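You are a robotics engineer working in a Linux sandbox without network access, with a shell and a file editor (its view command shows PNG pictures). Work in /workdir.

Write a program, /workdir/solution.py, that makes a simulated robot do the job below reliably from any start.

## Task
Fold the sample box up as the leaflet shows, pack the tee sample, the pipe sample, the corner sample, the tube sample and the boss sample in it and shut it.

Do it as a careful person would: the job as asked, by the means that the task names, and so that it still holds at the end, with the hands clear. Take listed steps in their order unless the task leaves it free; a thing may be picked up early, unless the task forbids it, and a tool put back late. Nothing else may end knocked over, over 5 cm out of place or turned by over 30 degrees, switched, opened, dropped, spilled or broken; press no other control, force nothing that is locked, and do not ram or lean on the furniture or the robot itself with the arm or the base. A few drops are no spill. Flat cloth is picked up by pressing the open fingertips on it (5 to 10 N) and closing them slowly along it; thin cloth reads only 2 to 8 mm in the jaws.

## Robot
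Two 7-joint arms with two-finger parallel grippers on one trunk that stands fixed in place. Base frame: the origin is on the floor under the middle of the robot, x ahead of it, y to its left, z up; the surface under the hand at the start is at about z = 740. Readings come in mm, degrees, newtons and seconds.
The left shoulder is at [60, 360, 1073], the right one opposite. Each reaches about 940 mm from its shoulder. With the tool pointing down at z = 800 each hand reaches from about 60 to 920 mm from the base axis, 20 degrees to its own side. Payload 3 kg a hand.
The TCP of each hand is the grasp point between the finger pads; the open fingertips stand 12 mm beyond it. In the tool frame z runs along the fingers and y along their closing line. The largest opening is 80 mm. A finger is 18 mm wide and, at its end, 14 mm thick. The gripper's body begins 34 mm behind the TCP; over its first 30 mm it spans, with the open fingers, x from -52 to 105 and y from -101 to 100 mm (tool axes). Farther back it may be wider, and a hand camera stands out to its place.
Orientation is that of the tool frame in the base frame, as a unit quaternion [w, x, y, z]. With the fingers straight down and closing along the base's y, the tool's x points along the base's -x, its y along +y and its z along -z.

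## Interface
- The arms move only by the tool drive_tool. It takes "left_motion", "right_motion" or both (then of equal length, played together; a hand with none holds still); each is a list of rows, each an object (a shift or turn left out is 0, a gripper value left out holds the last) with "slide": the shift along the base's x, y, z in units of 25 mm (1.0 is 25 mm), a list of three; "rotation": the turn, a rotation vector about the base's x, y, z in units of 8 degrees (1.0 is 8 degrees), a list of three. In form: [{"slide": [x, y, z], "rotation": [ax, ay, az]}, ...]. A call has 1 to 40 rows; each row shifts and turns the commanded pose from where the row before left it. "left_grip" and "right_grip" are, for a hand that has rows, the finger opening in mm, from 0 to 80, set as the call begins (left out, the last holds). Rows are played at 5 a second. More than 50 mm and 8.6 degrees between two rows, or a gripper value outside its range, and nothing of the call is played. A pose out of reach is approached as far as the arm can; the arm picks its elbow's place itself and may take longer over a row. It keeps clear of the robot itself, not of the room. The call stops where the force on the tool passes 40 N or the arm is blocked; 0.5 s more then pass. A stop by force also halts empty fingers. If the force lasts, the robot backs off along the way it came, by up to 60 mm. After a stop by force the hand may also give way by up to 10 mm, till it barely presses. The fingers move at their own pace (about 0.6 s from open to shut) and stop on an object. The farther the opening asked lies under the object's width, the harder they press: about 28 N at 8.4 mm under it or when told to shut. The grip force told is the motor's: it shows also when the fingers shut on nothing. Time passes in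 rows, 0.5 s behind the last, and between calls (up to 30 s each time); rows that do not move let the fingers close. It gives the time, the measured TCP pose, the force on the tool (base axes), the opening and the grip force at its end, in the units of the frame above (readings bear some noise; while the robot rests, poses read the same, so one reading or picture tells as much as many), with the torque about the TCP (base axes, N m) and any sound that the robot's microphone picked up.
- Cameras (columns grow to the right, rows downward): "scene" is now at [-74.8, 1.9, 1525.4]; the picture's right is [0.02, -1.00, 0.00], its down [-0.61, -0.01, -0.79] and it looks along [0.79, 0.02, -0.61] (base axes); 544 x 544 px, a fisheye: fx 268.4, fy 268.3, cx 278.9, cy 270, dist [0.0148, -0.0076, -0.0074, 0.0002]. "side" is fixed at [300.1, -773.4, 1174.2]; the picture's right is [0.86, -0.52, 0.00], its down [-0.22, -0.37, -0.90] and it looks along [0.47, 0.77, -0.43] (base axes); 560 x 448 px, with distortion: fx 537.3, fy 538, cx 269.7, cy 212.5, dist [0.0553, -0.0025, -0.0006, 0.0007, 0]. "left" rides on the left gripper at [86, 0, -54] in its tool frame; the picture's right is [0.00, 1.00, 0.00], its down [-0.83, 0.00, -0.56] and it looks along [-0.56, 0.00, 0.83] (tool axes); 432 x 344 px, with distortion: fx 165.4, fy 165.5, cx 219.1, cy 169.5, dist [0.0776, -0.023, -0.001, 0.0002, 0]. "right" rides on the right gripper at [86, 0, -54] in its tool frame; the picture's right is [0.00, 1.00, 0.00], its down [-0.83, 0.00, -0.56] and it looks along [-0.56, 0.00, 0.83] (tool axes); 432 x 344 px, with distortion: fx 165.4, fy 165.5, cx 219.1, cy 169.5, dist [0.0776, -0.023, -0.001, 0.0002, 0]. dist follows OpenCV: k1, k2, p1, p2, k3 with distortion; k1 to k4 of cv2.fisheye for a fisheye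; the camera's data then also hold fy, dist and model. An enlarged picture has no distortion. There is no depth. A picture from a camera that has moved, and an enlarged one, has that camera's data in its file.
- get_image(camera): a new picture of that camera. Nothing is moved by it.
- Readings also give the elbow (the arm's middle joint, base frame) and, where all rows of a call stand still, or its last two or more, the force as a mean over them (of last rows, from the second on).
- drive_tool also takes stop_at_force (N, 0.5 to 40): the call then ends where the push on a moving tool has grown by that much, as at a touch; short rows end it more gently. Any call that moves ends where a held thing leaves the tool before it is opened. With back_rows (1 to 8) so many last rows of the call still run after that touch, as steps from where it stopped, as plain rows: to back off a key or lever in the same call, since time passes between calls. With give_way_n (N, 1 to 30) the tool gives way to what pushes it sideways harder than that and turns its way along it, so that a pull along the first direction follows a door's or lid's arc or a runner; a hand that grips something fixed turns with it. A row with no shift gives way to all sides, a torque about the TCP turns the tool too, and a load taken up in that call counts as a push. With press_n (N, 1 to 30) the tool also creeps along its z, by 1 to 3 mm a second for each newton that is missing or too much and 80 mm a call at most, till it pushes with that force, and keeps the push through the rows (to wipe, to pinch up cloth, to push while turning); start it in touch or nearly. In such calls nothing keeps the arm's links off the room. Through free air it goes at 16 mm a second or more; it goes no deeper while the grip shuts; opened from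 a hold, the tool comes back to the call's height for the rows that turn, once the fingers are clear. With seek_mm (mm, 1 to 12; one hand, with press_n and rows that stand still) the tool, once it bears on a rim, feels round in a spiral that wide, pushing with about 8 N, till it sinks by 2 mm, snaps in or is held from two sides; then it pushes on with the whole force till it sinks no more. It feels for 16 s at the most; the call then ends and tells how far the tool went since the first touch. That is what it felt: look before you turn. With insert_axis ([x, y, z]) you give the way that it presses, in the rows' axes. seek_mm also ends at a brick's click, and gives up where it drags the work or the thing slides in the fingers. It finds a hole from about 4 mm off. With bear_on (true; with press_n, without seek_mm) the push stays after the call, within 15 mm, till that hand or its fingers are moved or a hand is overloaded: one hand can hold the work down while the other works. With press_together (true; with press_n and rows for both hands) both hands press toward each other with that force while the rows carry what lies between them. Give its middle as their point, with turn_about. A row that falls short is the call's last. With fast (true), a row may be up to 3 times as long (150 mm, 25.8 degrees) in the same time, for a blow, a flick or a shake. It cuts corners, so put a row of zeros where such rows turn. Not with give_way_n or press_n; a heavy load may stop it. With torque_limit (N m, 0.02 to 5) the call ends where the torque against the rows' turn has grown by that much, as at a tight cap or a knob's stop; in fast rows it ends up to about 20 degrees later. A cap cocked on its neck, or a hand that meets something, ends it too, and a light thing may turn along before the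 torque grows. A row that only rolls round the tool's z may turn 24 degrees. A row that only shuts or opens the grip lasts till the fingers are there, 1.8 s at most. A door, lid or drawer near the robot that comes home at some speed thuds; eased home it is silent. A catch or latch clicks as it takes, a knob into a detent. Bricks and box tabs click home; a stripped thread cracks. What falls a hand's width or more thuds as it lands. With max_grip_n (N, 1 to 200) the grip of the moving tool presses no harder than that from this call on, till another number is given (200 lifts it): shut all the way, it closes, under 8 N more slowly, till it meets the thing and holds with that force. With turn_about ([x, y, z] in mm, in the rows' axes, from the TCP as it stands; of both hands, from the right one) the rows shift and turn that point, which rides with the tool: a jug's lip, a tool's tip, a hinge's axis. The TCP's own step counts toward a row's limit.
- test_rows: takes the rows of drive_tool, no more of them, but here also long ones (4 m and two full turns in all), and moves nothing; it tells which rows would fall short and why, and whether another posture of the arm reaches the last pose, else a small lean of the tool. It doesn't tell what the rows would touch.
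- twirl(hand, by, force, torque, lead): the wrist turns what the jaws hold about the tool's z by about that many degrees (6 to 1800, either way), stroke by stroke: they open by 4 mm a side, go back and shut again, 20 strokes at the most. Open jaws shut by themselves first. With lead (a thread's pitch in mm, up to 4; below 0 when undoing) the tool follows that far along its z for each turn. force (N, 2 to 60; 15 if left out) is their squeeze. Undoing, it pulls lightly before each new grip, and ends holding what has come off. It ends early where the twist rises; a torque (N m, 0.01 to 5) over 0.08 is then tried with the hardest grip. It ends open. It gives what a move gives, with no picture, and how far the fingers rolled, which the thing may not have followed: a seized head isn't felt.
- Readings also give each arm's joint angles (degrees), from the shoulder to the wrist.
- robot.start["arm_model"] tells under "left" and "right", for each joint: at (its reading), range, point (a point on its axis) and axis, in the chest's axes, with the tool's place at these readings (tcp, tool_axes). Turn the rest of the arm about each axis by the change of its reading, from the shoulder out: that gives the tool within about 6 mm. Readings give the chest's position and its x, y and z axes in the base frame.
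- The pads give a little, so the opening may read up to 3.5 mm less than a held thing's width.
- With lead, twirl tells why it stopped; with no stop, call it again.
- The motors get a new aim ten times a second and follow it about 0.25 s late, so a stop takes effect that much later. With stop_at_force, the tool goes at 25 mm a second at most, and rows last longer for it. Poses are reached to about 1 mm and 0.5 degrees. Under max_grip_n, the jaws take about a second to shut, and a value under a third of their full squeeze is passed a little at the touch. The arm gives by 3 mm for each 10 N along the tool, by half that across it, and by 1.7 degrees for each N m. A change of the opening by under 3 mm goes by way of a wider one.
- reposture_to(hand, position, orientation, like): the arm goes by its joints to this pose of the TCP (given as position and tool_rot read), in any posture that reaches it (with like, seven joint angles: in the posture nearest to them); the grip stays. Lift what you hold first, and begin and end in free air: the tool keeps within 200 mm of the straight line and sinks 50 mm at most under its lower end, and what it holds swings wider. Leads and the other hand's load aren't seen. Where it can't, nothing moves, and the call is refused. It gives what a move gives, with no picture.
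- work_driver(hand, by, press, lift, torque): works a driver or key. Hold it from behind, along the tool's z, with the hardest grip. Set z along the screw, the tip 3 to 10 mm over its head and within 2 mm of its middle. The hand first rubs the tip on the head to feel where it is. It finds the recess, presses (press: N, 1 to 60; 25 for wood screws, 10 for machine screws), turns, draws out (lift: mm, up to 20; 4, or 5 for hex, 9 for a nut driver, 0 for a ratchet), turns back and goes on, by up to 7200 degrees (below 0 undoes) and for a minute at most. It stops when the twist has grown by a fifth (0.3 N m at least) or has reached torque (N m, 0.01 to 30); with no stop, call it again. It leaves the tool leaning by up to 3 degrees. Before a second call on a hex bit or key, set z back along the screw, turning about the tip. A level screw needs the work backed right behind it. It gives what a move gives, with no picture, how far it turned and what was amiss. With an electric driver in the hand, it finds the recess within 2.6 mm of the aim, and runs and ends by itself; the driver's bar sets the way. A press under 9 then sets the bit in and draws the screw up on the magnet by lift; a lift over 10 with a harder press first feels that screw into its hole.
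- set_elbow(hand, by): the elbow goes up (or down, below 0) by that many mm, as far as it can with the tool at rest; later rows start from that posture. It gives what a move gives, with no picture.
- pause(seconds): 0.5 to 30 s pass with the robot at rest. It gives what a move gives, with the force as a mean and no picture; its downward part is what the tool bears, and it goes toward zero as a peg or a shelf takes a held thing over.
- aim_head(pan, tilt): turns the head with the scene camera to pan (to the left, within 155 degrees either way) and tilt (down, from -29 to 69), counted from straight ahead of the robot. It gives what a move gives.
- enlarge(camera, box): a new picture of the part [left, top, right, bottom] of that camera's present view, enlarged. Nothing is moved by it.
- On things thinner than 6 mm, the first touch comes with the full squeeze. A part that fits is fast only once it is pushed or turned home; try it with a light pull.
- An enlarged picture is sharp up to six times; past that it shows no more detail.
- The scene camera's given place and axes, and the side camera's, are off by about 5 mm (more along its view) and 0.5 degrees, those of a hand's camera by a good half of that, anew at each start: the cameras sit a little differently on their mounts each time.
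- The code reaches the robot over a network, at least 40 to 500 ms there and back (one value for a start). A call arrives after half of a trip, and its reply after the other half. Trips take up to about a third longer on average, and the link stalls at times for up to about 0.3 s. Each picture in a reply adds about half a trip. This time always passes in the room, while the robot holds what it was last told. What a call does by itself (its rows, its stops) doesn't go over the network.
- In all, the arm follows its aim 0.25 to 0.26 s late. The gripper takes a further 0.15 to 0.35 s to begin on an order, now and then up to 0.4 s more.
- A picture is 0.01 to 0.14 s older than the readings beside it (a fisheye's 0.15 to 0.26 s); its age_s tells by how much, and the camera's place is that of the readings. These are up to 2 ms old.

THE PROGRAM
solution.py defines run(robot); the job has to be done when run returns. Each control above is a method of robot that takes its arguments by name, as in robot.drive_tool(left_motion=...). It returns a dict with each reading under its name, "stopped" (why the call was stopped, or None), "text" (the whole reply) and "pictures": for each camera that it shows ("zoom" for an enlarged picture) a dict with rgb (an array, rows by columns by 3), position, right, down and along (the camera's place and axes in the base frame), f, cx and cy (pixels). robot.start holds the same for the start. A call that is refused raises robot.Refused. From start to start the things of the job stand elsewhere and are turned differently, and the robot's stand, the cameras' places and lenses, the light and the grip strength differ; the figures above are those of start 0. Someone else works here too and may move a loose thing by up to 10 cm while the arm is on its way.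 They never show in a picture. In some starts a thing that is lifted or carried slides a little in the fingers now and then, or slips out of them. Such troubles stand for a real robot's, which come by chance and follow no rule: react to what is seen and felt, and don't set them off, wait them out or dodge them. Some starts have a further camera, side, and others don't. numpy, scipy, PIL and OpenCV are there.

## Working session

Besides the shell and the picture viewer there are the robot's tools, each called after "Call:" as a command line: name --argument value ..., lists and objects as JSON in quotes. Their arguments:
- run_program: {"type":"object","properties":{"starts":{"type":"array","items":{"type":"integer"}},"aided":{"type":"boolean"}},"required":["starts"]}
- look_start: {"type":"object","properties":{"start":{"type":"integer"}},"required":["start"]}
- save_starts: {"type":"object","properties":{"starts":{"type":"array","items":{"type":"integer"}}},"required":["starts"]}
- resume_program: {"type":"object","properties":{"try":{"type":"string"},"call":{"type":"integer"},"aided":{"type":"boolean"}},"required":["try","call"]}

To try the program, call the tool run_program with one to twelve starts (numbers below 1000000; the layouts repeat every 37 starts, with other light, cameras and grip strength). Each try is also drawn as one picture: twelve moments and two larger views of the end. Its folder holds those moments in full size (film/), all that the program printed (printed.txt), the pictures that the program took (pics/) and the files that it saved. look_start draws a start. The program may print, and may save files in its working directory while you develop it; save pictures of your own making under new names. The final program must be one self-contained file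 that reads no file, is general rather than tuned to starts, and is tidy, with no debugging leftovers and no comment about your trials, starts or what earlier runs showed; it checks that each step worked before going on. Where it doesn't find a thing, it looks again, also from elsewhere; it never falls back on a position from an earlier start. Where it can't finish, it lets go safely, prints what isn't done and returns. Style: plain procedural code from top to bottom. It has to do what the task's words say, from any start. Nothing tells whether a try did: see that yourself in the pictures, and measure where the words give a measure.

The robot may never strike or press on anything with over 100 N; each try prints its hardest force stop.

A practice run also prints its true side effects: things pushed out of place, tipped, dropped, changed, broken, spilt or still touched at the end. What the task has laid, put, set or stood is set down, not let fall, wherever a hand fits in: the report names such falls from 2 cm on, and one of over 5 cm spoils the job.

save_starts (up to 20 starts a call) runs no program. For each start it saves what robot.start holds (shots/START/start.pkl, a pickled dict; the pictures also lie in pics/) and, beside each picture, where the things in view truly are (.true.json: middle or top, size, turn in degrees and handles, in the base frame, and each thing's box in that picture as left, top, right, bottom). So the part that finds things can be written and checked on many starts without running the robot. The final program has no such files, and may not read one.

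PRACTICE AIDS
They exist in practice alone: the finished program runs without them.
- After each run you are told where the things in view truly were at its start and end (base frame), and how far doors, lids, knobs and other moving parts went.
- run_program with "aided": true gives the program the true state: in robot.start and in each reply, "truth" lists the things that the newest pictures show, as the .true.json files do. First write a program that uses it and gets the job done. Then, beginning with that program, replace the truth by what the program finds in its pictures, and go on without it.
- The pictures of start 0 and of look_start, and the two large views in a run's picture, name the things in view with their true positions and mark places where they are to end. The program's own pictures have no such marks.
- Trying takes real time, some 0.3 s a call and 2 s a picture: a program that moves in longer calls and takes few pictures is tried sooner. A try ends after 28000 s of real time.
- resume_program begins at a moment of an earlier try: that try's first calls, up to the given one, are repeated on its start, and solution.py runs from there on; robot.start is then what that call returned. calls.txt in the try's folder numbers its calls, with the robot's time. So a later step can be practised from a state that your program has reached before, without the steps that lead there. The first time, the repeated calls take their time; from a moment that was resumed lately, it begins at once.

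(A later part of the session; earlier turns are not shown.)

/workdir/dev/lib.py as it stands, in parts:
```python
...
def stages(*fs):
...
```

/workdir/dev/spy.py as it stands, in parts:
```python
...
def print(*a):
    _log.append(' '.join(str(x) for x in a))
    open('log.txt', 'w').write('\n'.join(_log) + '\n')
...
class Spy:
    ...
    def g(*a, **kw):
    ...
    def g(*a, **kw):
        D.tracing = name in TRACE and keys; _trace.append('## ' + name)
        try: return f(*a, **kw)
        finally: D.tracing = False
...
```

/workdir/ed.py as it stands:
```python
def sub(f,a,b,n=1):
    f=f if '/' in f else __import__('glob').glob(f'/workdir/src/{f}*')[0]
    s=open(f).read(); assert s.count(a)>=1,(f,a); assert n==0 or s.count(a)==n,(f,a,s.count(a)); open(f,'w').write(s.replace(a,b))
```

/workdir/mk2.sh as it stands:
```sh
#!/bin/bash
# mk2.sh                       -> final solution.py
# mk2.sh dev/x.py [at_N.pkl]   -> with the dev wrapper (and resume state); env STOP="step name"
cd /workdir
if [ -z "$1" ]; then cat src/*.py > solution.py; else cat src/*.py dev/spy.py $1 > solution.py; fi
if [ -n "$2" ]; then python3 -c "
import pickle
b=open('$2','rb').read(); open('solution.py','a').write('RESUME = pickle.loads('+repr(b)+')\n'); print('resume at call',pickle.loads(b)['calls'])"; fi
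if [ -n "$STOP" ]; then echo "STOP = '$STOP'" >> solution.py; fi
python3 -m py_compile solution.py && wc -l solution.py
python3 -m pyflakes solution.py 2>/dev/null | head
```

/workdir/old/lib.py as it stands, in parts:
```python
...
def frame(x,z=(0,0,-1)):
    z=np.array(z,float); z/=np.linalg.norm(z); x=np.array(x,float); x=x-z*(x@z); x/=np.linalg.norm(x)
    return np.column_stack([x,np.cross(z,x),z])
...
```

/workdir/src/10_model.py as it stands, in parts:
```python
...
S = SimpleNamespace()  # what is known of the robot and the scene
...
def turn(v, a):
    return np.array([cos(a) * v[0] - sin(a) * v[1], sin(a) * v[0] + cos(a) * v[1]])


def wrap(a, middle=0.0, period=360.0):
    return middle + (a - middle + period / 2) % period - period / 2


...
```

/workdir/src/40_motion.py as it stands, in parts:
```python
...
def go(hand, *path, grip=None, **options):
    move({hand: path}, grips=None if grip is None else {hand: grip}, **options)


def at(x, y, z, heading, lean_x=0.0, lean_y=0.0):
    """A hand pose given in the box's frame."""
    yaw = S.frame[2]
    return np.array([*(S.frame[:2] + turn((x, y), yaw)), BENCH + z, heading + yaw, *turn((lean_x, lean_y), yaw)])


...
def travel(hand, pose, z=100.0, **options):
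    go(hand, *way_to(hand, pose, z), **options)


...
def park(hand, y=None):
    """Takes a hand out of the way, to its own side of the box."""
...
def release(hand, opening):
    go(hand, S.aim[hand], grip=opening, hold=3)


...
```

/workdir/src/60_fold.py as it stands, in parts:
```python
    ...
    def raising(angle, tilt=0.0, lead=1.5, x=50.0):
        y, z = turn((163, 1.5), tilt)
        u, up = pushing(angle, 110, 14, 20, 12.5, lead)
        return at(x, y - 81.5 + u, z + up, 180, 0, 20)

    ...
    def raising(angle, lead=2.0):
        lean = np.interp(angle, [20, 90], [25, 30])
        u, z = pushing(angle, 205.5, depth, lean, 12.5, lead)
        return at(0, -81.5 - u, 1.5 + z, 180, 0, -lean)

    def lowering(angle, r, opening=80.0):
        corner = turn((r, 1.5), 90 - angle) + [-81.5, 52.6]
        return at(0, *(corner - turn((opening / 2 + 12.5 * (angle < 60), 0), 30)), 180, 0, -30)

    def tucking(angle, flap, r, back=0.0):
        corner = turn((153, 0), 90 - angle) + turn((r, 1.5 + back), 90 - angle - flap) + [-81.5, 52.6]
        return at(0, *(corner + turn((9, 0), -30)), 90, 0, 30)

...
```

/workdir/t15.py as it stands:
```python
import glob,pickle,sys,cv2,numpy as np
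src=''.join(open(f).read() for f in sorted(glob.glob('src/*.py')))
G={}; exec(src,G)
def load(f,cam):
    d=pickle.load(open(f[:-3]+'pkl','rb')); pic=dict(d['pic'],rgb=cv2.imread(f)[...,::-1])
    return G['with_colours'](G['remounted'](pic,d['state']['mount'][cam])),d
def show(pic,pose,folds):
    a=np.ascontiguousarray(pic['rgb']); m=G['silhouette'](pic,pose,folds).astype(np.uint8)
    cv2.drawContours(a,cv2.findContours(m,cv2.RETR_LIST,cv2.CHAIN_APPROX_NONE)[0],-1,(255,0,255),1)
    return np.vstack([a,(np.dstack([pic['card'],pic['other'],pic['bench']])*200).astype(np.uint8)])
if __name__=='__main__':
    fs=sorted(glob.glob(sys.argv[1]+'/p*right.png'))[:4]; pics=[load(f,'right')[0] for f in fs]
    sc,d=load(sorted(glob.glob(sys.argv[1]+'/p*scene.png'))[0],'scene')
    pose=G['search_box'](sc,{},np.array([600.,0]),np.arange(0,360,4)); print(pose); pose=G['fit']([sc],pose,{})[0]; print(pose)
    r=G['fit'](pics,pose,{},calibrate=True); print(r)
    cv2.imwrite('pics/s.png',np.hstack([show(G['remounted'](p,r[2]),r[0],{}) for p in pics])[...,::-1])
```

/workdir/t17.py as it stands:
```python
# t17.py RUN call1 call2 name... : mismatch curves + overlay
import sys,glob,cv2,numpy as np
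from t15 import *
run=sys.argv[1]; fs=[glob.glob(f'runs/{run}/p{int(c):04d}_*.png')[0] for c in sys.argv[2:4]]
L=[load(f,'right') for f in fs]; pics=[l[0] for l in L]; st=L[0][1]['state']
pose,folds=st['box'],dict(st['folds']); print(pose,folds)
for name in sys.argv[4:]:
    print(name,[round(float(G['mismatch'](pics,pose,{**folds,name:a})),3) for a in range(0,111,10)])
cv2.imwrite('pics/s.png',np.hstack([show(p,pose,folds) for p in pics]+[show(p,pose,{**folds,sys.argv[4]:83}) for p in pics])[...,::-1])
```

```bash
cd /workdir && sed -n '/## shut_lid/,$p' runs/053_start6/trace.txt | cut -c1-220 | head -40; echo; sed -n '/## shut_lid/,$p' runs/053_start2/trace.txt | cut -c1-220 | tail -14
```

```text
## shut_lid
[532] r[  86. -231.  101.] F[ 0. -0. -1.] w44 | llw=98 lf=54 rlw=90 box[0. 1. 0.] t0
[534] l[-2. 77. 22.] F[ 0. -0.  1.] w30 | llw=98 lf=54 box[0. 1. 0.] t0
[536] l[ 0. 80. 22.] F[2. 0. 0.] w9 | llw=98 lf=54 box[0. 1. 0.] t0
[538] r[  87. -231.   24.] F[-0. -0. -1.] w44 | llw=98 lf=54 box[0. 1. 0.] t0
[540] r[  87. -232.   24.] F[ 0. -0.  0.] w3 | llw=90 lf=54 box[0. 1. 0.] t0
[542] r[  86. -173.  124.] F[ 1. -1. -2.] w3 | llw=90 l=4 lf=54 box[0. 1. 0.] t0
[544] r[  86. -214.   74.] F[ 1.  1. -0.] w3 | llw=90 l=2 lf=54 box[0. 1. 0.] t0
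[546] r[  86. -215.   74.] F[ 1. -0. -0.] w44 | llw=90 lf=54 box[0. 1. 0.] t0
[548] r[  86. -215.  171.] F[1. 0. 0.] w44 | llw=90 lf=54 box[0. 1. 0.] t0
[550] r[   0. -346.   14.] F[-0. -0.  0.] w0 | lf=54 box[0. 1. 0.] t0
[552] r[  0. -91. 186.] F[ 0. -0.  0.] w0 | llw=90 l=11 lf=44 rlw=90 box[0. 1. 0.] t0
[554] l[ 0. 79. 22.] F[-0.  1. -0.] w30 | llw=90 l=10 lf=44 rlw=90 box[0. 1. 0.] t0
[556] l[  1. 261. 129.] F[-0.  1.  0.] w30 | bw=85 llw=90 l=8 lf=44 rlw=90 box[0. 1. 0.] t0
[558] r[  0.  -4. 154.] F[-0. -1.  1.] w0 | bw=90 llw=90 l=39 lf=44 rlw=90 box[0. 1. 0.] t0
[560] r[  0. -39. 135.] F[0. 0. 1.] w80 | bw=90 llw=90 l=39 lf=44 rlw=90 box[0. 1. 0.] t0
[562] r[ -0. -54.  61.] F[ 1. -0.  2.] w80 | bw=90 llw=90 l=66 rlw=90 box[0. 1. 0.] t0
[564] l[  0. 108. 119.] F[-0. -0.  0.] w0 | bw=90 llw=90 l=66 lf=45 rlw=90 box[0. 1. 0.] t0
[566] l[-0. 74. 76.] F[1. 2. 1.] w0 | bw=85 l=72 lf=98 box[0. 1. 0.] t0
[568] l[ 0. 80. 61.] F[-1.  1.  3.] w0 r[ -0. -51.  53.] F[-2. -2.  7.] w80 | bw=86 l=78 lf=91 box[0. 1. 0.] t0
[570] l[ -0. 261. 130.] F[-0.  0. -0.] w0 | bw=86 llw=90 l=78 lf=90 rlw=90 box[0. 1. 0.] t0
[572] r[  1. -49.  52.] F[-0.  0.  2.] w80 | bw=89 llw=90 l=75 rlw=90 box[1. 1. 0.] t0
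## shut_lid
[580] r[  -0. -339.    6.] F[-8.  2. 30.] w0 | bw=50 llw=90 l=46 lf=55 rlw=90 box[1. 1. 0.] t0
[582] r[   0. -329.    9.] F[0. 6. 7.] w13 | bw=50 llw=90 l=46 lf=55 rlw=90 box[1. 1. 0.] t0
## shut_lid
[589] r[   1. -340.    6.] F[-6.  1. 26.] w0 | bw=50 llw=90 l=46 lf=55 rlw=90 box[1. 1. 0.] t0
[591] r[   1. -330.    6.] F[-1. -2.  4.] w0 | bw=50 llw=90 l=46 lf=55 rlw=90 box[1. 1. 0.] t0
## shut_lid
[598] r[  -0. -336.    6.] F[-9.  4. 33.] w0 | bw=50 llw=90 l=46 lf=55 rlw=90 box[1. 1. 0.] t0
[600] r[   1. -335.    6.] F[ 0. -2.  0.] w0 | bw=50 llw=90 l=46 lf=55 rlw=90 box[1. 1. 0.] t0

[481] r[  -0. -346.   12.] F[ 1. -0. -0.] w0 | lf=56 box[ 0.  0. -0.] t0
[483] r[ -0. -92. 186.] F[-0.  0. -1.] w0 | llw=90 l=10 lf=46 rlw=92 box[ 0.  0. -0.] t0
[485] l[ 1. 79. 22.] F[-0. -1.  1.] w30 | llw=90 l=10 lf=46 rlw=92 box[ 0.  1. -0.] t0
[487] l[  1. 260. 130.] F[ 0.  0. -0.] w30 | bw=85 llw=90 l=8 lf=46 rlw=92 box[ 0.  1. -0.] t0
[489] r[ -1.  -5. 154.] F[ 2. -0.  1.] w0 | bw=90 llw=90 l=39 lf=46 rlw=92 box[ 0.  1. -0.] t0
[491] r[ -2. -40. 134.] F[-1. -1.  1.] w80 | bw=90 llw=90 l=39 lf=46 rlw=92 box[ 0.  1. -0.] t0
[493] r[ -1. -54.  60.] F[ 1. -2.  1.] w80 | bw=90 llw=90 l=67 rlw=92 box[ 0.  1. -0.] t0
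[495] l[  0. 105. 117.] F[ 1.  0. -1.] w0 | bw=90 l=67 lf=46 rlw=92 box[ 0.  1. -0.] t0
[497] l[ 1. 72. 75.] F[-1.  4.  1.] w0 | bw=85 l=73 lf=102 rlw=92 box[ 0.  0. -0.] t0
[499] l[ 0. 78. 60.] F[ 0.  2. -0.] w0 r[ -1. -51.  50.] F[-0.  0.  1.] w80 | bw=86 l=80 lf=92 rlw=92 box[ 0.  0. -0.] t0
[501] l[  2. 259. 129.] F[-0. -0. -0.] w0 | bw=86 llw=90 l=80 lf=92 rlw=92 box[ 0.  0. -0.] t0
[503] r[ -1. -49.  35.] F[-1. -1.  2.] w80 | bw=87 llw=90 l=91 lf=88 rlw=91 box[ 0.  0. -0.] t0
[505] r[  0. -52.  45.] F[-0. -0.  2.] w80 | bw=87 llw=90 l=91 lf=88 rlw=91 box[ 0.  0. -0.] t0
[507] r[  0. -52. 198.] F[-0. -1. -1.] w80 | bw=87 llw=90 l=91 rlw=91 box[ 0.  0. -0.] t0
```

```bash
cd /workdir && python3 t17.py 053_start5 113 115 'near side'; python3 - <<'E'
import cv2,glob,numpy as np
ims=[]
for c in (562,564,566,568,570,572):
    f=glob.glob(f'/workdir/runs/053_start6/p{c:04d}_*.png')[0]; a=cv2.imread(f); print(f,a.shape)
    ims.append(a)
cv2.imwrite('/workdir/pics/s2.png',np.vstack([np.hstack(ims[:3]),np.hstack(ims[3:])]))
E
```

```text
[ 498.88473918 -159.80461602  -27.5409378 ] {'near side': 0, 'far side': 0}
near side [0.036, 0.039, 0.043, 0.045, 0.046, 0.046, 0.045, 0.041, 0.037, 0.039, 0.051, 0.065]
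/workdir/runs/053_start6/p0562_side.png (448, 560, 3)
/workdir/runs/053_start6/p0564_side.png (448, 560, 3)
/workdir/runs/053_start6/p0566_side.png (448, 560, 3)
/workdir/runs/053_start6/p0568_side.png (448, 560, 3)
/workdir/runs/053_start6/p0570_side.png (448, 560, 3)
/workdir/runs/053_start6/p0572_side.png (448, 560, 3)
```

View /workdir/pics/s.png

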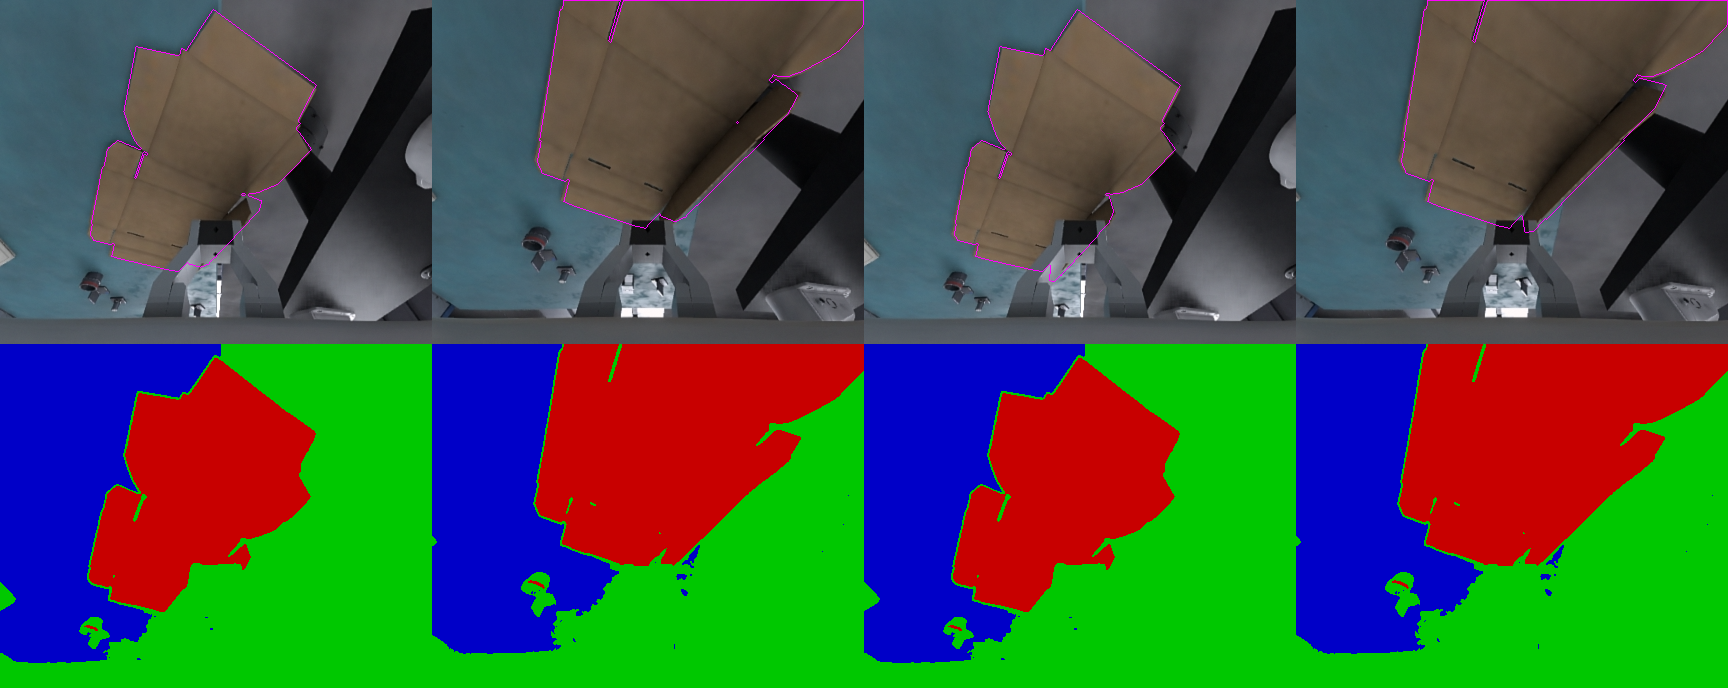

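View /workdir/pics/s2.png

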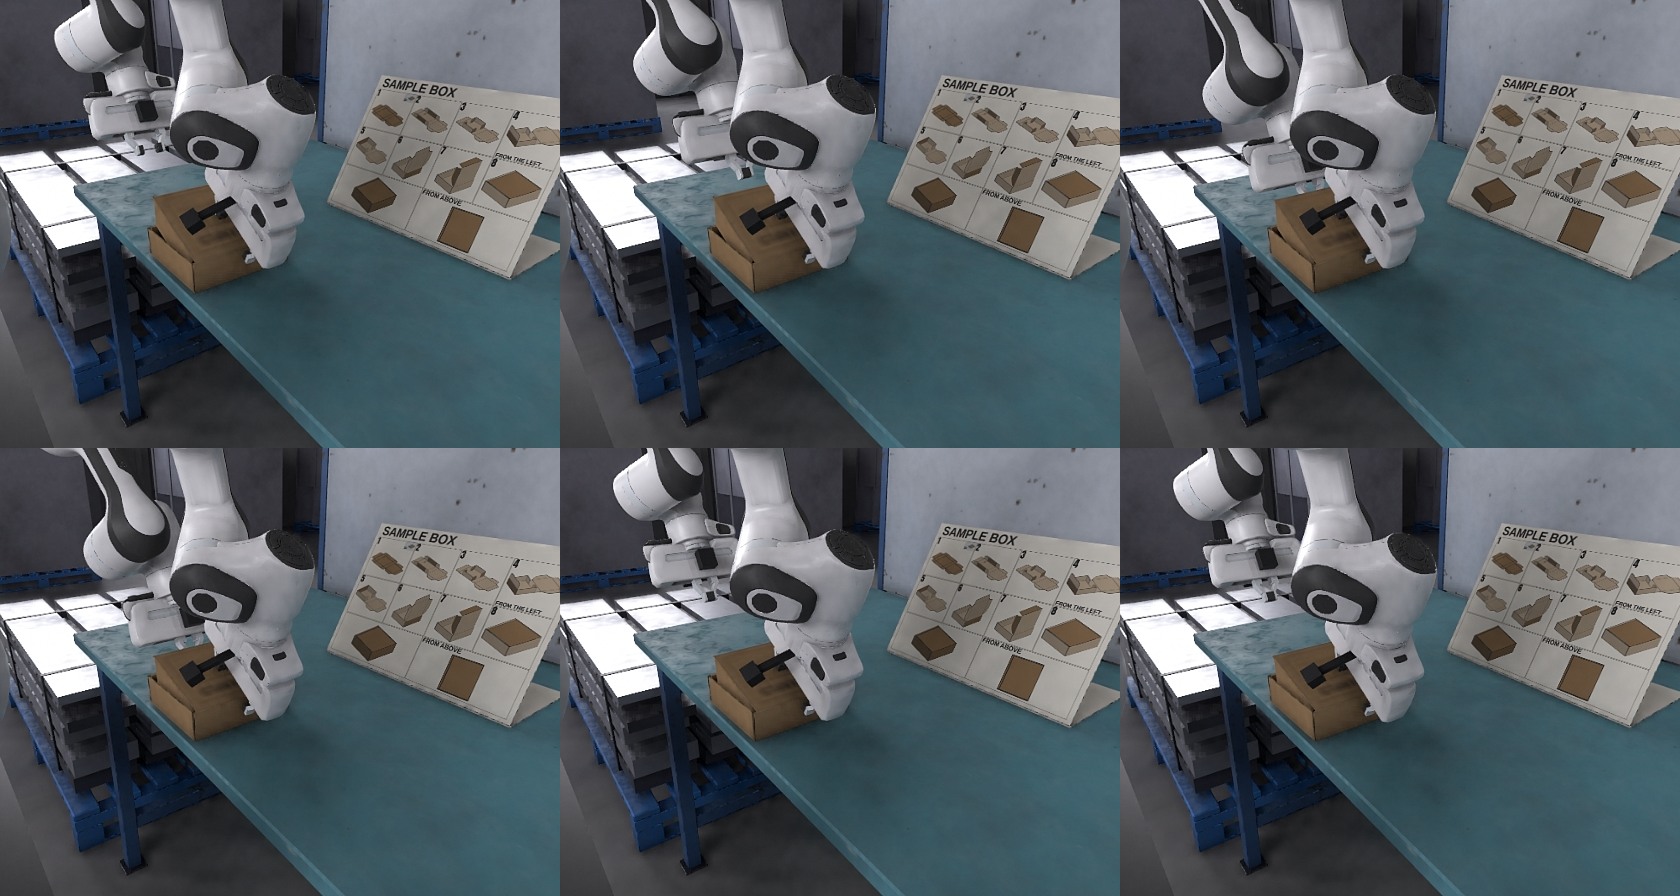

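```bash
cd /workdir && sed -n '/## packing/,/## creasing the flap/p' runs/053_start6/log.txt | cut -c1-170; python3 - <<'E'
import cv2,glob,numpy as np,pickle
ims=[]
for r,c in (('6',457),('6',529),('2',460),('26',569)):
    f=glob.glob(f'/workdir/runs/053_start{r}/p{c:04d}_*.png')
    if not f: f=[g for g in sorted(glob.glob(f'/workdir/runs/053_start{r}/p*_right.png')) if int(g.split('/p')[-1][:4])<=c+1][-1:]
    a=cv2.imread(f[0]); d=pickle.load(open(f[0][:-3]+'pkl','rb')); b=d['truth']['sample box']['centre']
    print(f[0],{k:(np.round(np.array(v['centre'][:2])-b[:2]).tolist(),v['yaw'],v.get('size')) for k,v in d['truth'].items() if k.endswith(' sample')})
    ims.append(cv2.resize(a[20:260,90:350],None,fx=2,fy=2,interpolation=cv2.INTER_CUBIC))
cv2.imwrite('/workdir/pics/s2.png',np.hstack(ims))
E
```

```text
## packing the samples call 314 t=784
   [318] box [ 503. -113.   -1.] err [-1.1 -1.1  0. ] 0.84 
   [318] packed [] area 0
   [329] box [502.  19.   0.] err [-0.5 -1.5  0.3] 0.84 
   [332] scan corner[770. 208.]e16 tube[714. 258.]e5 pipe[614. 370.]e9 boss[542. 264.]e13 tee[464. 268.]e11 5
   [335] inspect tee is tee err [-3.5  2.8] 0 tilt 0
   [350] box [502.  18.   0.] err [-0.5 -1.9  0.4] 0.86 
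   [350] packed ['tee'] area 1476
   [353] scan corner[770. 208.]e16 tube[714. 258.]e5 pipe[614. 370.]e9 boss[542. 264.]e13 4
   [356] inspect boss is boss err [-3.   1.5] 0 tilt 0
   [368] reposture_to left [ -3.  12.   4. 131.  -1.  37. -88.]
   [372] box [502.  18.   0.] err [-0.4 -1.6  0.4] 0.83 
   [372] packed ['tee', 'boss'] area 3030
   [375] scan corner[770. 208.]e16 tube[714. 258.]e5 pipe[614. 370.]e9 3
   [378] inspect pipe is pipe err [-3.5  1.5] -0 tilt 0
   [393] box [502.  19.   0.] err [-0.5 -1.5  0.4] 0.83 
   [393] packed ['tee', 'boss', 'pipe'] area 4737
   [396] scan corner[770. 208.]e16 tube[714. 258.]e5 2
   [399] inspect tube is tube err [-0.5  3.5] 0 tilt 0
   [404] stopped in row 8 (left hand): the held thing left the tool; the commanded pose is now the measured one
packing the samples: stopped in row 8 (left hand): the held thing left the tool; the commanded pose is now the measured one
   [412] box [502.  18.   0.] err [ 0.  -1.7  0.2] 0.84 
   [412] packed ['tee', 'boss', 'pipe'] area 4732
   [415] scan corner[770. 208.]e16 tube[696. 264.]e4 2
   [421] inspect corner is corner err [-2.8  1.2] 0 tilt 0
   [436] box [502.  18.   0.] err [-0.3 -2.1  0.3] 0.84 
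   [436] packed ['tee', 'boss', 'pipe', 'corner'] area 6040
   [438] reposture_to left [ -36.  -26.    6.  154.    3.   52. -123.]
   [440] scan tube[696. 264.]e4 1
   [443] inspect tube is tube err [-0.2  3.1] 2 tilt 0
   [458] box [502.  18.   0.] err [-0.4 -1.8  0.3] 0.84 
   [458] packed ['tee', 'boss', 'pipe', 'corner', 'tube'] area 8255
## creasing the flap call 458 t=1106
/workdir/runs/053_start6/p0458_right.png {'tee sample': ([-53.0, 26.0], 90.0, [44.0, 38.0, 30.0]), 'pipe sample': ([29.0, -35.0], -165.0, [42.0, 42.0, 30.0]), 'corner sample': ([64.0, 27.0], 90.0, [44.0, 32.0, 30.0]), 'tube sample': ([-33.0, -36.0], 90.0, [46.0, 30.0, 30.0]), 'boss sample': ([-5.0, 26.0], 180.0, [40.0, 40.0, 28.0])}
/workdir/runs/053_start6/p0530_right.png {'tee sample': ([-53.0, 26.0], 91.0, [44.0, 38.0, 30.0]), 'pipe sample': ([29.0, -34.0], -165.0, [42.0, 42.0, 30.0]), 'corner sample': ([64.0, 28.0], 91.0, [44.0, 32.0, 30.0]), 'tube sample': ([-33.0, -35.0], 91.0, [46.0, 30.0, 30.0]), 'boss sample': ([-5.0, 27.0], -180.0, [40.0, 40.0, 28.0])}
/workdir/runs/053_start2/p0461_right.png {'tee sample': ([-53.0, 31.0], 90.0, [44.0, 38.0, 30.0]), 'pipe sample': ([30.0, -30.0], -101.0, [42.0, 42.0, 30.0]), 'corner sample': ([35.0, 29.0], -89.0, [44.0, 32.0, 30.0]), 'tube sample': ([-33.0, -31.0], 90.0, [46.0, 30.0, 30.0]), 'boss sample': ([-5.0, 30.0], -179.0, [40.0, 40.0, 28.0])}
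/workdir/runs/053_start26/p0570_right.png {'tee sample': ([-52.0, 27.0], 91.0, [44.0, 38.0, 30.0]), 'pipe sample': ([30.0, -32.0], 162.0, [42.0, 42.0, 30.0]), 'corner sample': ([36.0, 26.0], -89.0, [44.0, 32.0, 30.0]), 'tube sample': ([-33.0, -34.0], 91.0, [46.0, 30.0, 30.0]), 'boss sample': ([-6.0, 28.0], -179.0, [40.0, 40.0, 28.0])}
```

View /workdir/pics/s2.png

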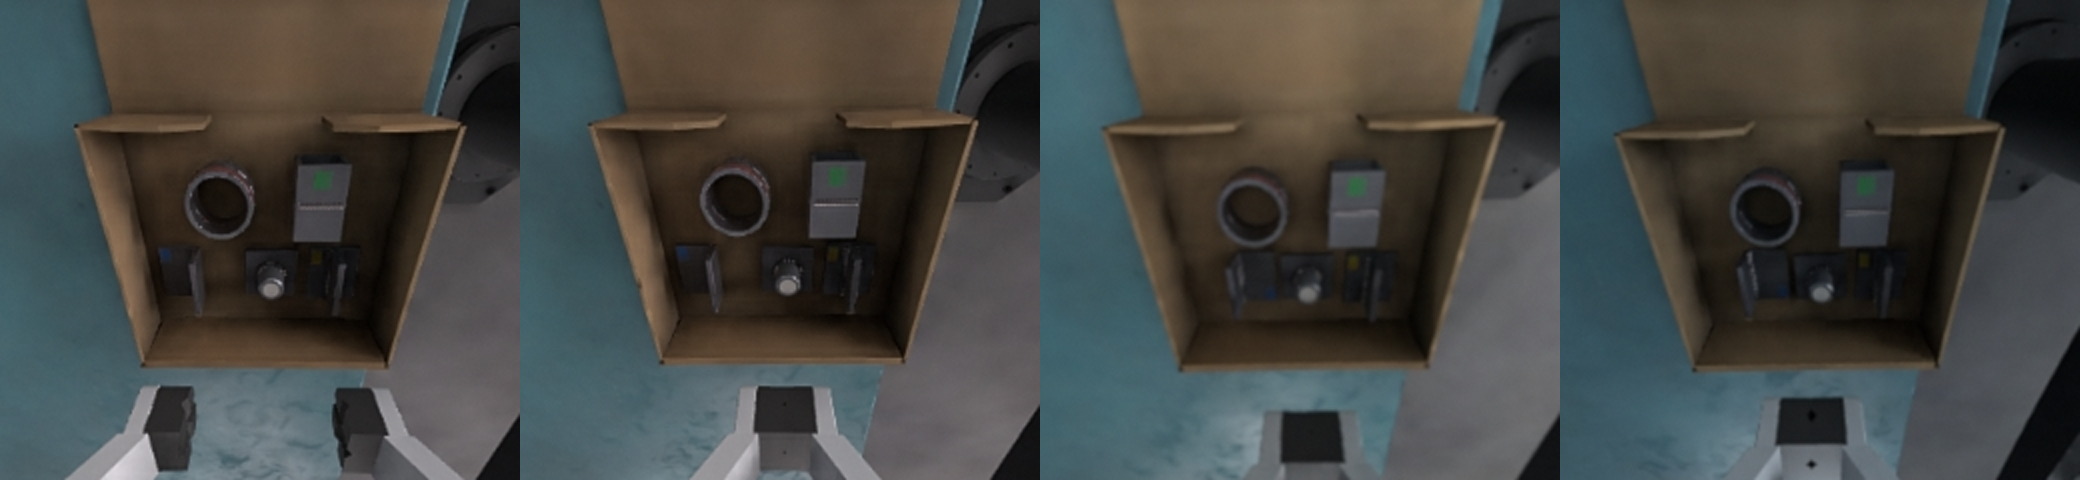

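```bash
cd /workdir && for s in 0 13 2; do grep -B3 -A6 'jaws read' runs/053_start$s/log.txt | grep -v 'box \[\|packed\|reposture' | cut -c1-170; echo; done; sed -n '/making room call/,/first side/p' runs/053_start26/log.txt | cut -c1-150; sed -n '/## front_wall/,/## shut/p' runs/053_start26/trace.txt | cut -c1-150 | sed -n '9,50p'
```

```text
   [358] scan corner[723. 298.]e18 tee[651. 344.]e14 2
   [364] inspect tee is tee err [ 5.6 -3.8] 0 tilt 0
packing the samples: the left jaws read 0.0 mm
   [377] scan corner[723. 298.]e18 tee[595. 280.]e12 2
   [383] inspect corner is corner err [ 5.9 -5.6] -0 tilt 0

   [324] scan boss[784. 392.]e16 tube[748. 272.]e6 tee[624. 270.]e17 3
   [330] inspect tee is tee err [-2.   0.9] -1 tilt 0
packing the samples: the left jaws read 0.0 mm
   [345] scan boss[784. 392.]e16 tube[748. 270.]e6 tee[676. 266.]e16 3
   [348] inspect tube is tube err [-0.8  0. ] 1 tilt 0

   [34] scan pipe[776. 184.]e10 tee[688. 238.]e14 corner[636. 338.]e15 boss[528. 194.]e12 tube[462. 246.]e5 5
   [40] inspect tee is tee err [0.2 0.7] -0 tilt 0
making room: the left jaws read 0.0 mm
   [48] scan pipe[776. 184.]e10 tee[768. 284.]e16 corner[636. 338.]e15 boss[528. 194.]e12 tube[462. 244.]e6 5
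   [51] inspect tube is tube err [0.  1.7] 1 tilt 0
   [64] scan pipe[776. 184.]e10 tee[770. 284.]e15 corner[636. 338.]e15 tube[562. 266.]e6 boss[528. 194.]e12 5
   [67] inspect boss is boss err [1.2 1. ] 0 tilt 0
   [80] scan pipe[776. 184.]e10 tee[770. 284.]e15 corner[636. 338.]e15 tube[562. 266.]e6 boss[488. 260.]e14 5
## folding the first side up call 80 t=144

## making room call 13 t=28
   [15] reposture_to right [ -16.  -26.  -14.  154.   -8.   51. -114.]
   [17] scan boss[640.  -8.]e14 pipe[526.  -2.]e4 corner[554. 132.]e5 tube[412. -54.]e7 tee[392.  76.]e8 5
   [20] inspect boss is boss err [-0.7 -0.7] 0 tilt 0
   [32] reposture_to left [ -22.  -25.   -8.  154.   -4.   51. -117.]
   [34] scan boss[698.  52.]e14 pipe[470. -18.]e7 tube[414. -54.]e9 corner[554. 132.]e5 tee[392.  74.]e9 5
   [37] inspect pipe is pipe err [-1.5 -0.5] -0 tilt 0
   [50] scan boss[698.  52.]e14 pipe[674. 126.]e4 corner[554. 132.]e5 tube[412. -54.]e7 tee[392.  76.]e8 5
   [53] inspect corner is corner err [0.6 0.3] 0 tilt 0
   [66] scan corner[764. 152.]e8 boss[698.  52.]e14 pipe[674. 124.]e5 tube[412. -54.]e7 tee[392.  76.]e8 5
   [69] inspect tube is tube err [-1.6  0.4] 0 tilt 0
   [73] stopped in row 5 (left hand): the held thing left the tool; the commanded pose is now the measured one
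making room: stopped in row 5 (left hand): the held thing left the tool; the commanded pose is now the measured one
   [76] drive_tool left [-147.   49.  120.  150.  -45.   68.  -85.]
   [77] reposture_to left [ -29.  -25.   -1.  153.   -1.   52. -119.]
   [79] scan corner[764. 152.]e8 boss[698.  52.]e14 pipe[674. 124.]e5 tube[412. -54.]e9 tee[392.  74.]e9 5
   [82] inspect tee is tee err [-0.4  1.2] -0 tilt 0
   [87] stopped in row 2 (left hand): the held thing left the tool; the commanded pose is now the measured one
making room: stopped in row 2 (left hand): the held thing left the tool; the commanded pose is now the measured one
   [92] scan corner[766. 154.]e6 boss[698.  52.]e14 pipe[676. 124.]e6 tube[412. -54.]e9 tee[392.  76.]e8 5
   [93] drive_tool left [ -70.  -27.  132.  139.    2.   17. -104.]
   [95] inspect tube is tube err [-1.8  0.3] 1 tilt 0
   [107] reposture_to left [ -20.  -26.  -10.  154.   -5.   52. -116.]
   [109] scan corner[766. 154.]e6 boss[698.  52.]e14 pipe[674. 126.]e4 tube[666. 204.]e5 tee[392.  76.]e8 5
   [112] inspect tee is tee err [-0.1  0.5] 0 tilt 0
   [125] scan corner[764. 152.]e8 boss[698.  52.]e14 pipe[676. 124.]e6 tube[666. 204.]e5 tee[544. 266.]e12 5
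## folding the first side up call 125 t=241
[281] l[ -1. 181.  57.] F[-0.  0. -0.] w0 | fw=46 iw=1 wt=1 box[-0.  1.  0.] t0
[283] l[ -9. 219.  58.] F[ 0. -0.  0.] w0 | fw=46 iw=1 wt=1 box[1. 1. 0.] t0
[285] l[ -9. 209.  58.] F[-0.  0.  0.] w51 | fw=46 iw=1 wt=1 box[1. 1. 0.] t0
[287] l[ -9. 120.  92.] F[-0.  1. -1.] w51 | fw=90 iw=3 wt=4 box[1. 1. 0.] t0
[289] l[-8. 74. 63.] F[0. 4. 4.] w50 | fw=91 iw=19 wt=61 box[ 1. -0.  0.] t0
[291] l[-8. 78. 22.] F[ 1. -2.  1.] w52 | fw=88 iw=84 wt=63 box[ 1. -0.  0.] t0
[293] l[-9. 79. 23.] F[-2.  3. -1.] w9 | fw=90 iw=117 wt=63 box[ 3.  1. -1.] t0
[295] l[-7. 78. 11.] F[-1.  8. 16.] w9 | fw=90 iw=118 wt=61 box[ 3. -0.  0.] t0
[297] l[-7. 78. 10.] F[-6. 10. 29.] w9 | fw=90 iw=114 wt=65 box[ 3. -0.  0.] t0
[299] l[-9. 77. 19.] F[-1. -2. -0.] w24 | fw=89 iw=103 wt=59 box[ 4.  2. -1.] t0
[301] l[-9. 79. 22.] F[-2.  2. -0.] w9 | fw=90 iw=119 wt=60 box[ 4.  1. -1.] t1
[303] l[-7. 78. 11.] F[-1.  6. 15.] w9 | fw=90 iw=118 wt=62 box[ 4. -0. -1.] t0
[305] l[-7. 78. 10.] F[-5.  9. 31.] w10 | fw=90 iw=111 wt=69 box[ 4. -0. -1.] t0
[307] l[-9. 77. 19.] F[ 1. -2.  0.] w24 | fw=89 iw=103 wt=59 box[ 4.  2. -1.] t0
[309] l[-10.  79.  23.] F[-2.  2. -3.] w9 | fw=90 iw=119 wt=60 box[ 3.  1. -1.] t1
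[311] l[-7. 78. 11.] F[-2.  7. 14.] w9 | fw=90 iw=118 wt=62 box[ 4. -1. -1.] t0
[313] l[-7. 78. 10.] F[-8. 13. 28.] w10 | fw=90 iw=111 wt=68 box[ 4. -1. -1.] t0
[315] l[-8. 77. 19.] F[ 1. -2.  1.] w24 | fw=89 iw=103 wt=58 box[ 3.  2. -1.] t0
## front_wall
[327] r[ 95. -51.  33.] F[-0. -0. -0.] w50 | fw=52 iw=71 box[-0.  1. -0.] t0
[329] r[ 91. -52.  33.] F[-1.  0. -0.] w3 | fw=52 iw=71 box[-0.  1. -0.] t0
[331] r[ 92. -52.  33.] F[-2. -2. 10.] w3 | fw=52 iw=71 box[-0.  1.  1.] t0
[333] l[ -8. 114.  46.] F[1. 0. 0.] w40 | fw=52 iw=71 wt=38 box[-0.  2.  1.] t0
[335] l[-7. 73. 19.] F[ 2. -1.  1.] w40 | fw=89 iw=101 wt=48 box[-0.  1.  1.] t0
[337] l[-8. 79. 21.] F[-1.  3. -5.] w9 | fw=90 iw=120 wt=59 box[1. 1. 1.] t1
[339] l[-6. 79. 11.] F[-2.  6. 15.] w9 | fw=90 iw=117 wt=63 box[2. 0. 1.] t0
[341] l[-5. 78. 10.] F[-4. 13. 32.] w10 | fw=90 iw=107 wt=73 box[2. 0. 1.] t0
[343] l[-7. 78. 17.] F[-0. -0. -1.] w24 | fw=90 iw=98 wt=81 box[2. 0. 1.] t0
[345] l[-8. 79. 98.] F[1. 0. 0.] w24 | fw=90 iw=98 wt=81 box[2. 1. 1.] t0
[347] r[ 93. -52.  33.] F[ 0. -2.  0.] w30 | fw=90 iw=98 wt=81 box[2. 1. 1.] t0
[349] r[ 90. -70.  97.] F[ 1.  0. -0.] w30 | fw=90 iw=98 wt=81 box[2. 1. 1.] t0
## shut_lid
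```

```bash
cd /workdir && cat > t18.py <<'E'
import sys,glob,re
for f in sorted(sum([glob.glob(f'runs/{r}_start*/trace.txt') for r in sys.argv[1:]],[])):
    t=open(f).read()
    if '## front_wall' not in t: continue
    L=t.split('## front_wall')[1].split('##')[0].strip().split('\n')
    k=[i for i,l in enumerate(L) if re.search(r'iw=(\d+)',l) and int(re.search(r'iw=(\d+)',l)[1])>10]
    out=[]
    for l in L[k[0]:k[0]+9] if k else []:
        m=re.search(r'\] l\[\s*(\S+)\.\s+(\S+)\.\s+(\S+)\.\] F\[\s*(\S+)\.\s+(\S+)\.\s+(\S+)\.\] w(\d+)',l)
        g=lambda n:(re.search(n+r'=(-?\d+)',l) or [0,'?'])[1]
        if m: out.append(f"y{m[2]}z{m[3]}F{m[6]}w{m[7]}:{g('fw')}/{g('wt')}/{g('iw')}")
    print(f[5:-10].replace('start',''),' '.join(out))
E
python3 t18.py 048 049 052 053
```

```text
048_17 
048_6 
048_7 
049_17 y74z63F3w52:91/61/18 y76z22F2w52:88/68/78 y78z22F-0w9:90/69/111 y78z10F14w9:90/68/112 y77z19F0w24:89/61/101 y78z22F-2w9:90/63/117 y78z12F14w9:90/63/116 y77z19F0w23:89/57/105 y78z21F-5w9:90/60/119
049_3 y74z62F3w51:91/63/17 y77z20F3w52:88/87/57 y79z23F2w9:90/71/110 y78z9F13w9:90/80/100 y77z18F1w24:90/80/99 y77z100F-0w24:90/80/99
052_10 y74z61F2w52:91/68/13 y77z21F3w52:88/96/49 y78z24F4w9:90/70/110 y78z9F13w9:90/83/97 y77z18F-0w23:90/84/96 y77z101F0w23:90/84/96
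052_17 y74z62F4w52:91/65/14 y78z21F2w52:88/88/59 y78z22F0w16:90/77/90 y77z22F1w28:88/76/81
052_28 y75z62F2w51:91/68/12 y77z21F2w52:90/98/46 y77z23F0w18:89/87/76 y78z20F1w33:88/87/68 y80z22F-0w9:90/70/110 y79z9F13w9:90/82/98 y78z19F0w23:90/82/97 y78z100F-0w23:90/82/97
053_0 y72z64F4w51:91/62/16 y76z21F1w52:88/68/77 y78z22F-1w9:90/69/111 y77z12F15w9:90/69/111 y77z10F26w9:90/73/107 y76z18F-0w23:90/80/99 y77z100F-1w23:90/80/99
053_1 y75z62F4w51:91/64/16 y78z20F1w52:88/92/54 y80z23F2w9:90/70/110 y79z10F14w9:90/82/98 y78z18F0w24:90/82/97 y77z99F-0w24:90/82/97
053_13 y74z62F4w51:91/69/11 y78z20F2w52:90/98/50 y79z22F-0w9:90/71/109 y78z11F14w9:90/82/98 y78z18F-0w24:90/82/98 y78z100F0w24:90/82/98
053_2 y75z62F3w52:91/66/13 y78z21F2w52:88/96/51 y79z24F4w9:90/72/109 y78z9F12w9:90/82/98 y78z18F-0w23:90/82/97 y78z101F0w23:90/82/97
053_26 y74z63F4w50:91/61/19 y78z22F1w52:88/63/84 y79z23F-1w9:90/63/117 y78z11F16w9:90/61/118 y78z10F29w9:90/65/114 y77z19F-0w24:89/59/103 y79z22F-0w9:90/60/119 y78z11F15w9:90/62/118 y78z10F31w10:90/69/111
053_4 y73z61F4w52:91/64/17 y77z20F1w52:88/89/58 y78z23F2w9:90/71/109 y77z9F14w9:90/81/99 y77z18F0w24:90/81/98 y78z96F-0w24:90/81/98
053_6 y75z62F3w52:91/61/20 y78z20F2w53:88/92/52 y80z23F1w9:90/70/110 y79z9F12w9:90/82/99 y78z19F0w24:90/82/97 y77z98F-0w24:90/82/97
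```

```bash
cd /workdir && cat > t19.py <<'E'
import sys,glob,re,pickle
for r in sys.argv[1:]:
    t=open(f'runs/{r}/trace.txt').read()
    L=t.split('## front_wall')[1].split('##')[0].strip().split('\n')
    k=[i for i,l in enumerate(L) if re.search(r'iw=(\d+)',l) and int(re.search(r'iw=(\d+)',l)[1])>10][0]
    out=[]
    for l in L[k-1:k+6]:
        c=int(l[1:l.index(']')]); T=pickle.load(open(glob.glob(f'runs/{r}/p{c:04d}_*.pkl')[0],'rb'))['truth']
        g=lambda n:f"{T[n]['now']:.0f}" if n in T else '?'
        out.append(f"{g('wall top')}/{g('inner wall')} n{g('right side')},{g('right front ear')} f{g('left side')},{g('left front ear')} |")
    print(r,*out)
E
python3 t19.py 053_start26 053_start0 049_start17 053_start6 053_start1 053_start13 053_start2 053_start4
```

```text
053_start26 4/3 n?,91 f90,91 | 61/19 n84,99 f90,108 | 63/84 n87,89 f90,91 | 63/117 n88,90 f90,90 | 61/118 n88,90 f90,90 | 65/114 n88,90 f91,90 | 59/103 n88,90 f90,90 |
053_start0 3/3 n?,90 f90,91 | 62/16 n84,99 f90,108 | 68/77 n87,89 f90,91 | 69/111 n88,90 f91,90 | 69/111 n88,90 f91,90 | 73/107 n88,90 f91,90 | 80/99 n89,90 f90,90 |
049_start17 4/3 n?,91 f90,90 | 61/18 n84,99 f90,109 | 68/78 n87,89 f90,90 | 69/111 n88,90 f90,90 | 68/112 n88,90 f91,90 | 61/101 n88,90 f90,90 | 63/117 n88,90 f91,90 |
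053_start6 3/2 n?,91 f91,91 | 61/20 n84,99 f90,109 | 92/52 n89,90 f90,90 | 70/110 n88,90 f91,90 | 82/99 n89,90 f91,90 | 82/97 n89,90 f91,90 | 82/97 n89,90 f91,90 |
053_start1 4/3 n?,90 f90,91 | 64/16 n84,99 f90,106 | 92/54 n89,90 f90,90 | 70/110 n88,90 f90,90 | 82/98 n89,90 f90,90 | 82/97 n89,90 f90,90 | 82/97 n89,90 f90,90 |
053_start13 4/3 n?,90 f90,91 | 69/11 n85,98 f90,100 | 98/50 n90,91 f90,90 | 71/109 n89,90 f90,90 | 82/98 n89,90 f90,90 | 82/98 n89,90 f90,90 | 82/98 n89,90 f90,90 |
053_start2 4/3 n?,91 f90,90 | 66/13 n85,99 f90,103 | 96/51 n90,90 f90,90 | 72/109 n88,90 f90,90 | 82/98 n89,90 f90,90 | 82/97 n89,90 f90,90 | 82/97 n89,90 f90,90 |
053_start4 4/3 n?,91 f90,90 | 64/17 n84,99 f90,106 | 89/58 n89,90 f90,90 | 71/109 n88,90 f90,90 | 81/99 n89,90 f90,90 | 81/98 n89,90 f90,90 | 81/98 n89,90 f90,90 |
```

```bash
cd /workdir && python3 - <<'E'
from ed import sub
sub('50','''        points = [S.box[:2] + turn((0, y), S.box[2]) - [0, 15] for y in (-210, 0)]
''','''        behind = turn((0, -101), wrap(S.box[2], 0, 180)) + [0, 86]  # puts the camera over the box's middle line
        points = [S.box[:2] + turn((0, y), S.box[2]) + behind for y in (-210, 0)]
''')
sub('50','''                park('right')
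            park(''','''                park('right', min(S.box[1], S.aim['left'][1]) - 330)
            park(''')
sub('60',"180, 51.5, 180, 148, -8, holder='right')","180, 51.5, 180, 152, -8, holder='right')")
sub('60','''            S.folds.update(front=90, rim=79, inner=100)
            return
''','''            S.folds.update(front=90, rim=79, inner=100)
            return
        if squeezed < 12:  # an ear props the rim up: it gives way once the jaws don't squeeze it
            go('left', at(-8, 69.5, 20, 180), grip=28, mm=3, hold=2)
            go('left', at(-8, 69.5, 0, 180), mm=2, hold=5, may_stop=True)
            go('left', at(-8, 69.5, 22, 180), mm=5)
''')
sub('60','''    depth = 16 if flat else 34
''','''    depth, first = (16, 10) if flat else (34, 30)
''')
sub('60','''    travel('right', raising(10, -8) + [*turn((0, -50), S.frame[2]), 0, 0, 0, 0], 160, grip=0, hold=1)
    S.folds.update(back=50, lid=30)
    go('right', raising(10, -8), *[raising(angle) for angle in range(10, 91, 5)], mm=15)
    if flat:
        release('left', 30)
    travel('left', at(0, 260, 130, 90, 0, 30), 80, grip=0 if not flat else None)
''','''    travel('right', raising(first, -8) + [*turn((0, -50), S.frame[2]), 0, 0, 0, 0], 160 if flat else 250, grip=0, hold=1)
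    S.folds.update(back=50, lid=30)
    go('right', raising(first, -8), *[raising(angle) for angle in range(first, 91, 5)], mm=15)
    release('left', 30)
    travel('left', at(0, 260, 130, 90, 0, 30), 80)
''')
sub('60','''    stages = ((70, 105, 30), (72, 103, 28), (74, 101, 26), (77, 98, 22))
''','''    stages = ((70, 108, 30), (73, 108, 27), (77, 107, 22), (80, 107, 14))
''')
sub('60','''    go('left', tucking(77, 98, 22, 20), at(0, 260, 130, 90, 0, 30), mm=20)
    go('right', *[lowering(angle, 68) for angle in (80, 85, 90.5)], mm=2, hold=10)''','''    go('left', tucking(*stages[-1], 20), at(0, 260, 130, 90, 0, 30), mm=20)
    go('right', *[lowering(angle, 68) for angle in (85, 90.5)], mm=2, hold=10)''')
E
ls runs/053_start26/at_* runs/053_start6/at_*; grep -n "578\|579" runs/053_start6/calls.txt | cut -c1-100; python3 - <<'E'
import pickle
d=pickle.load(open('/workdir/runs/053_start6/p0577_scene.pkl','rb')); st={k:v for k,v in d['state'].items() if k not in('room','inside')}
pickle.dump(dict(what='shutting the lid',calls=576,state=st),open('/workdir/runs/053_start6/at_0576.pkl','wb'))
E
sed -n 570,582p runs/053_start6/calls.txt | cut -c1-120;  ./mk2.sh dev/d1.py && python3 mock.py 2 | tail -3; STOP="packing the samples" ./mk2.sh dev/d1.py runs/053_start26/at_0261.pkl
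```

```text
runs/053_start26/at_0001.pkl
runs/053_start26/at_0013.pkl
runs/053_start26/at_0125.pkl
runs/053_start26/at_0165.pkl
runs/053_start26/at_0202.pkl
runs/053_start26/at_0232.pkl
runs/053_start26/at_0261.pkl
runs/053_start26/at_0355.pkl
runs/053_start26/at_0498.pkl
runs/053_start26/at_0525.pkl
runs/053_start26/at_0551.pkl
runs/053_start26/at_0570.pkl
runs/053_start6/at_0001.pkl
runs/053_start6/at_0013.pkl
runs/053_start6/at_0082.pkl
runs/053_start6/at_0147.pkl
runs/053_start6/at_0207.pkl
runs/053_start6/at_0237.pkl
runs/053_start6/at_0266.pkl
runs/053_start6/at_0314.pkl
runs/053_start6/at_0458.pkl
runs/053_start6/at_0485.pkl
runs/053_start6/at_0511.pkl
runs/053_start6/at_0530.pkl
226:226 578.8 s drive_tool
578:578 1404.5 s enlarge
579:579 1410.9 s drive_tool
570 1389.9 s get_image
571 1392.8 s drive_tool
572 1393.2 s get_image
573 1394.5 s drive_tool
574 1396.3 s drive_tool
575 1400.8 s drive_tool
576 1403.5 s reposture_to
577 1403.9 s get_image
578 1404.5 s enlarge
579 1410.9 s drive_tool
580 1411.2 s get_image
581 1412.8 s drive_tool
582 1413.1 s get_image
1290 solution.py
The box is folded, packed and shut.
t=350

resume at call 261
1292 solution.py
```

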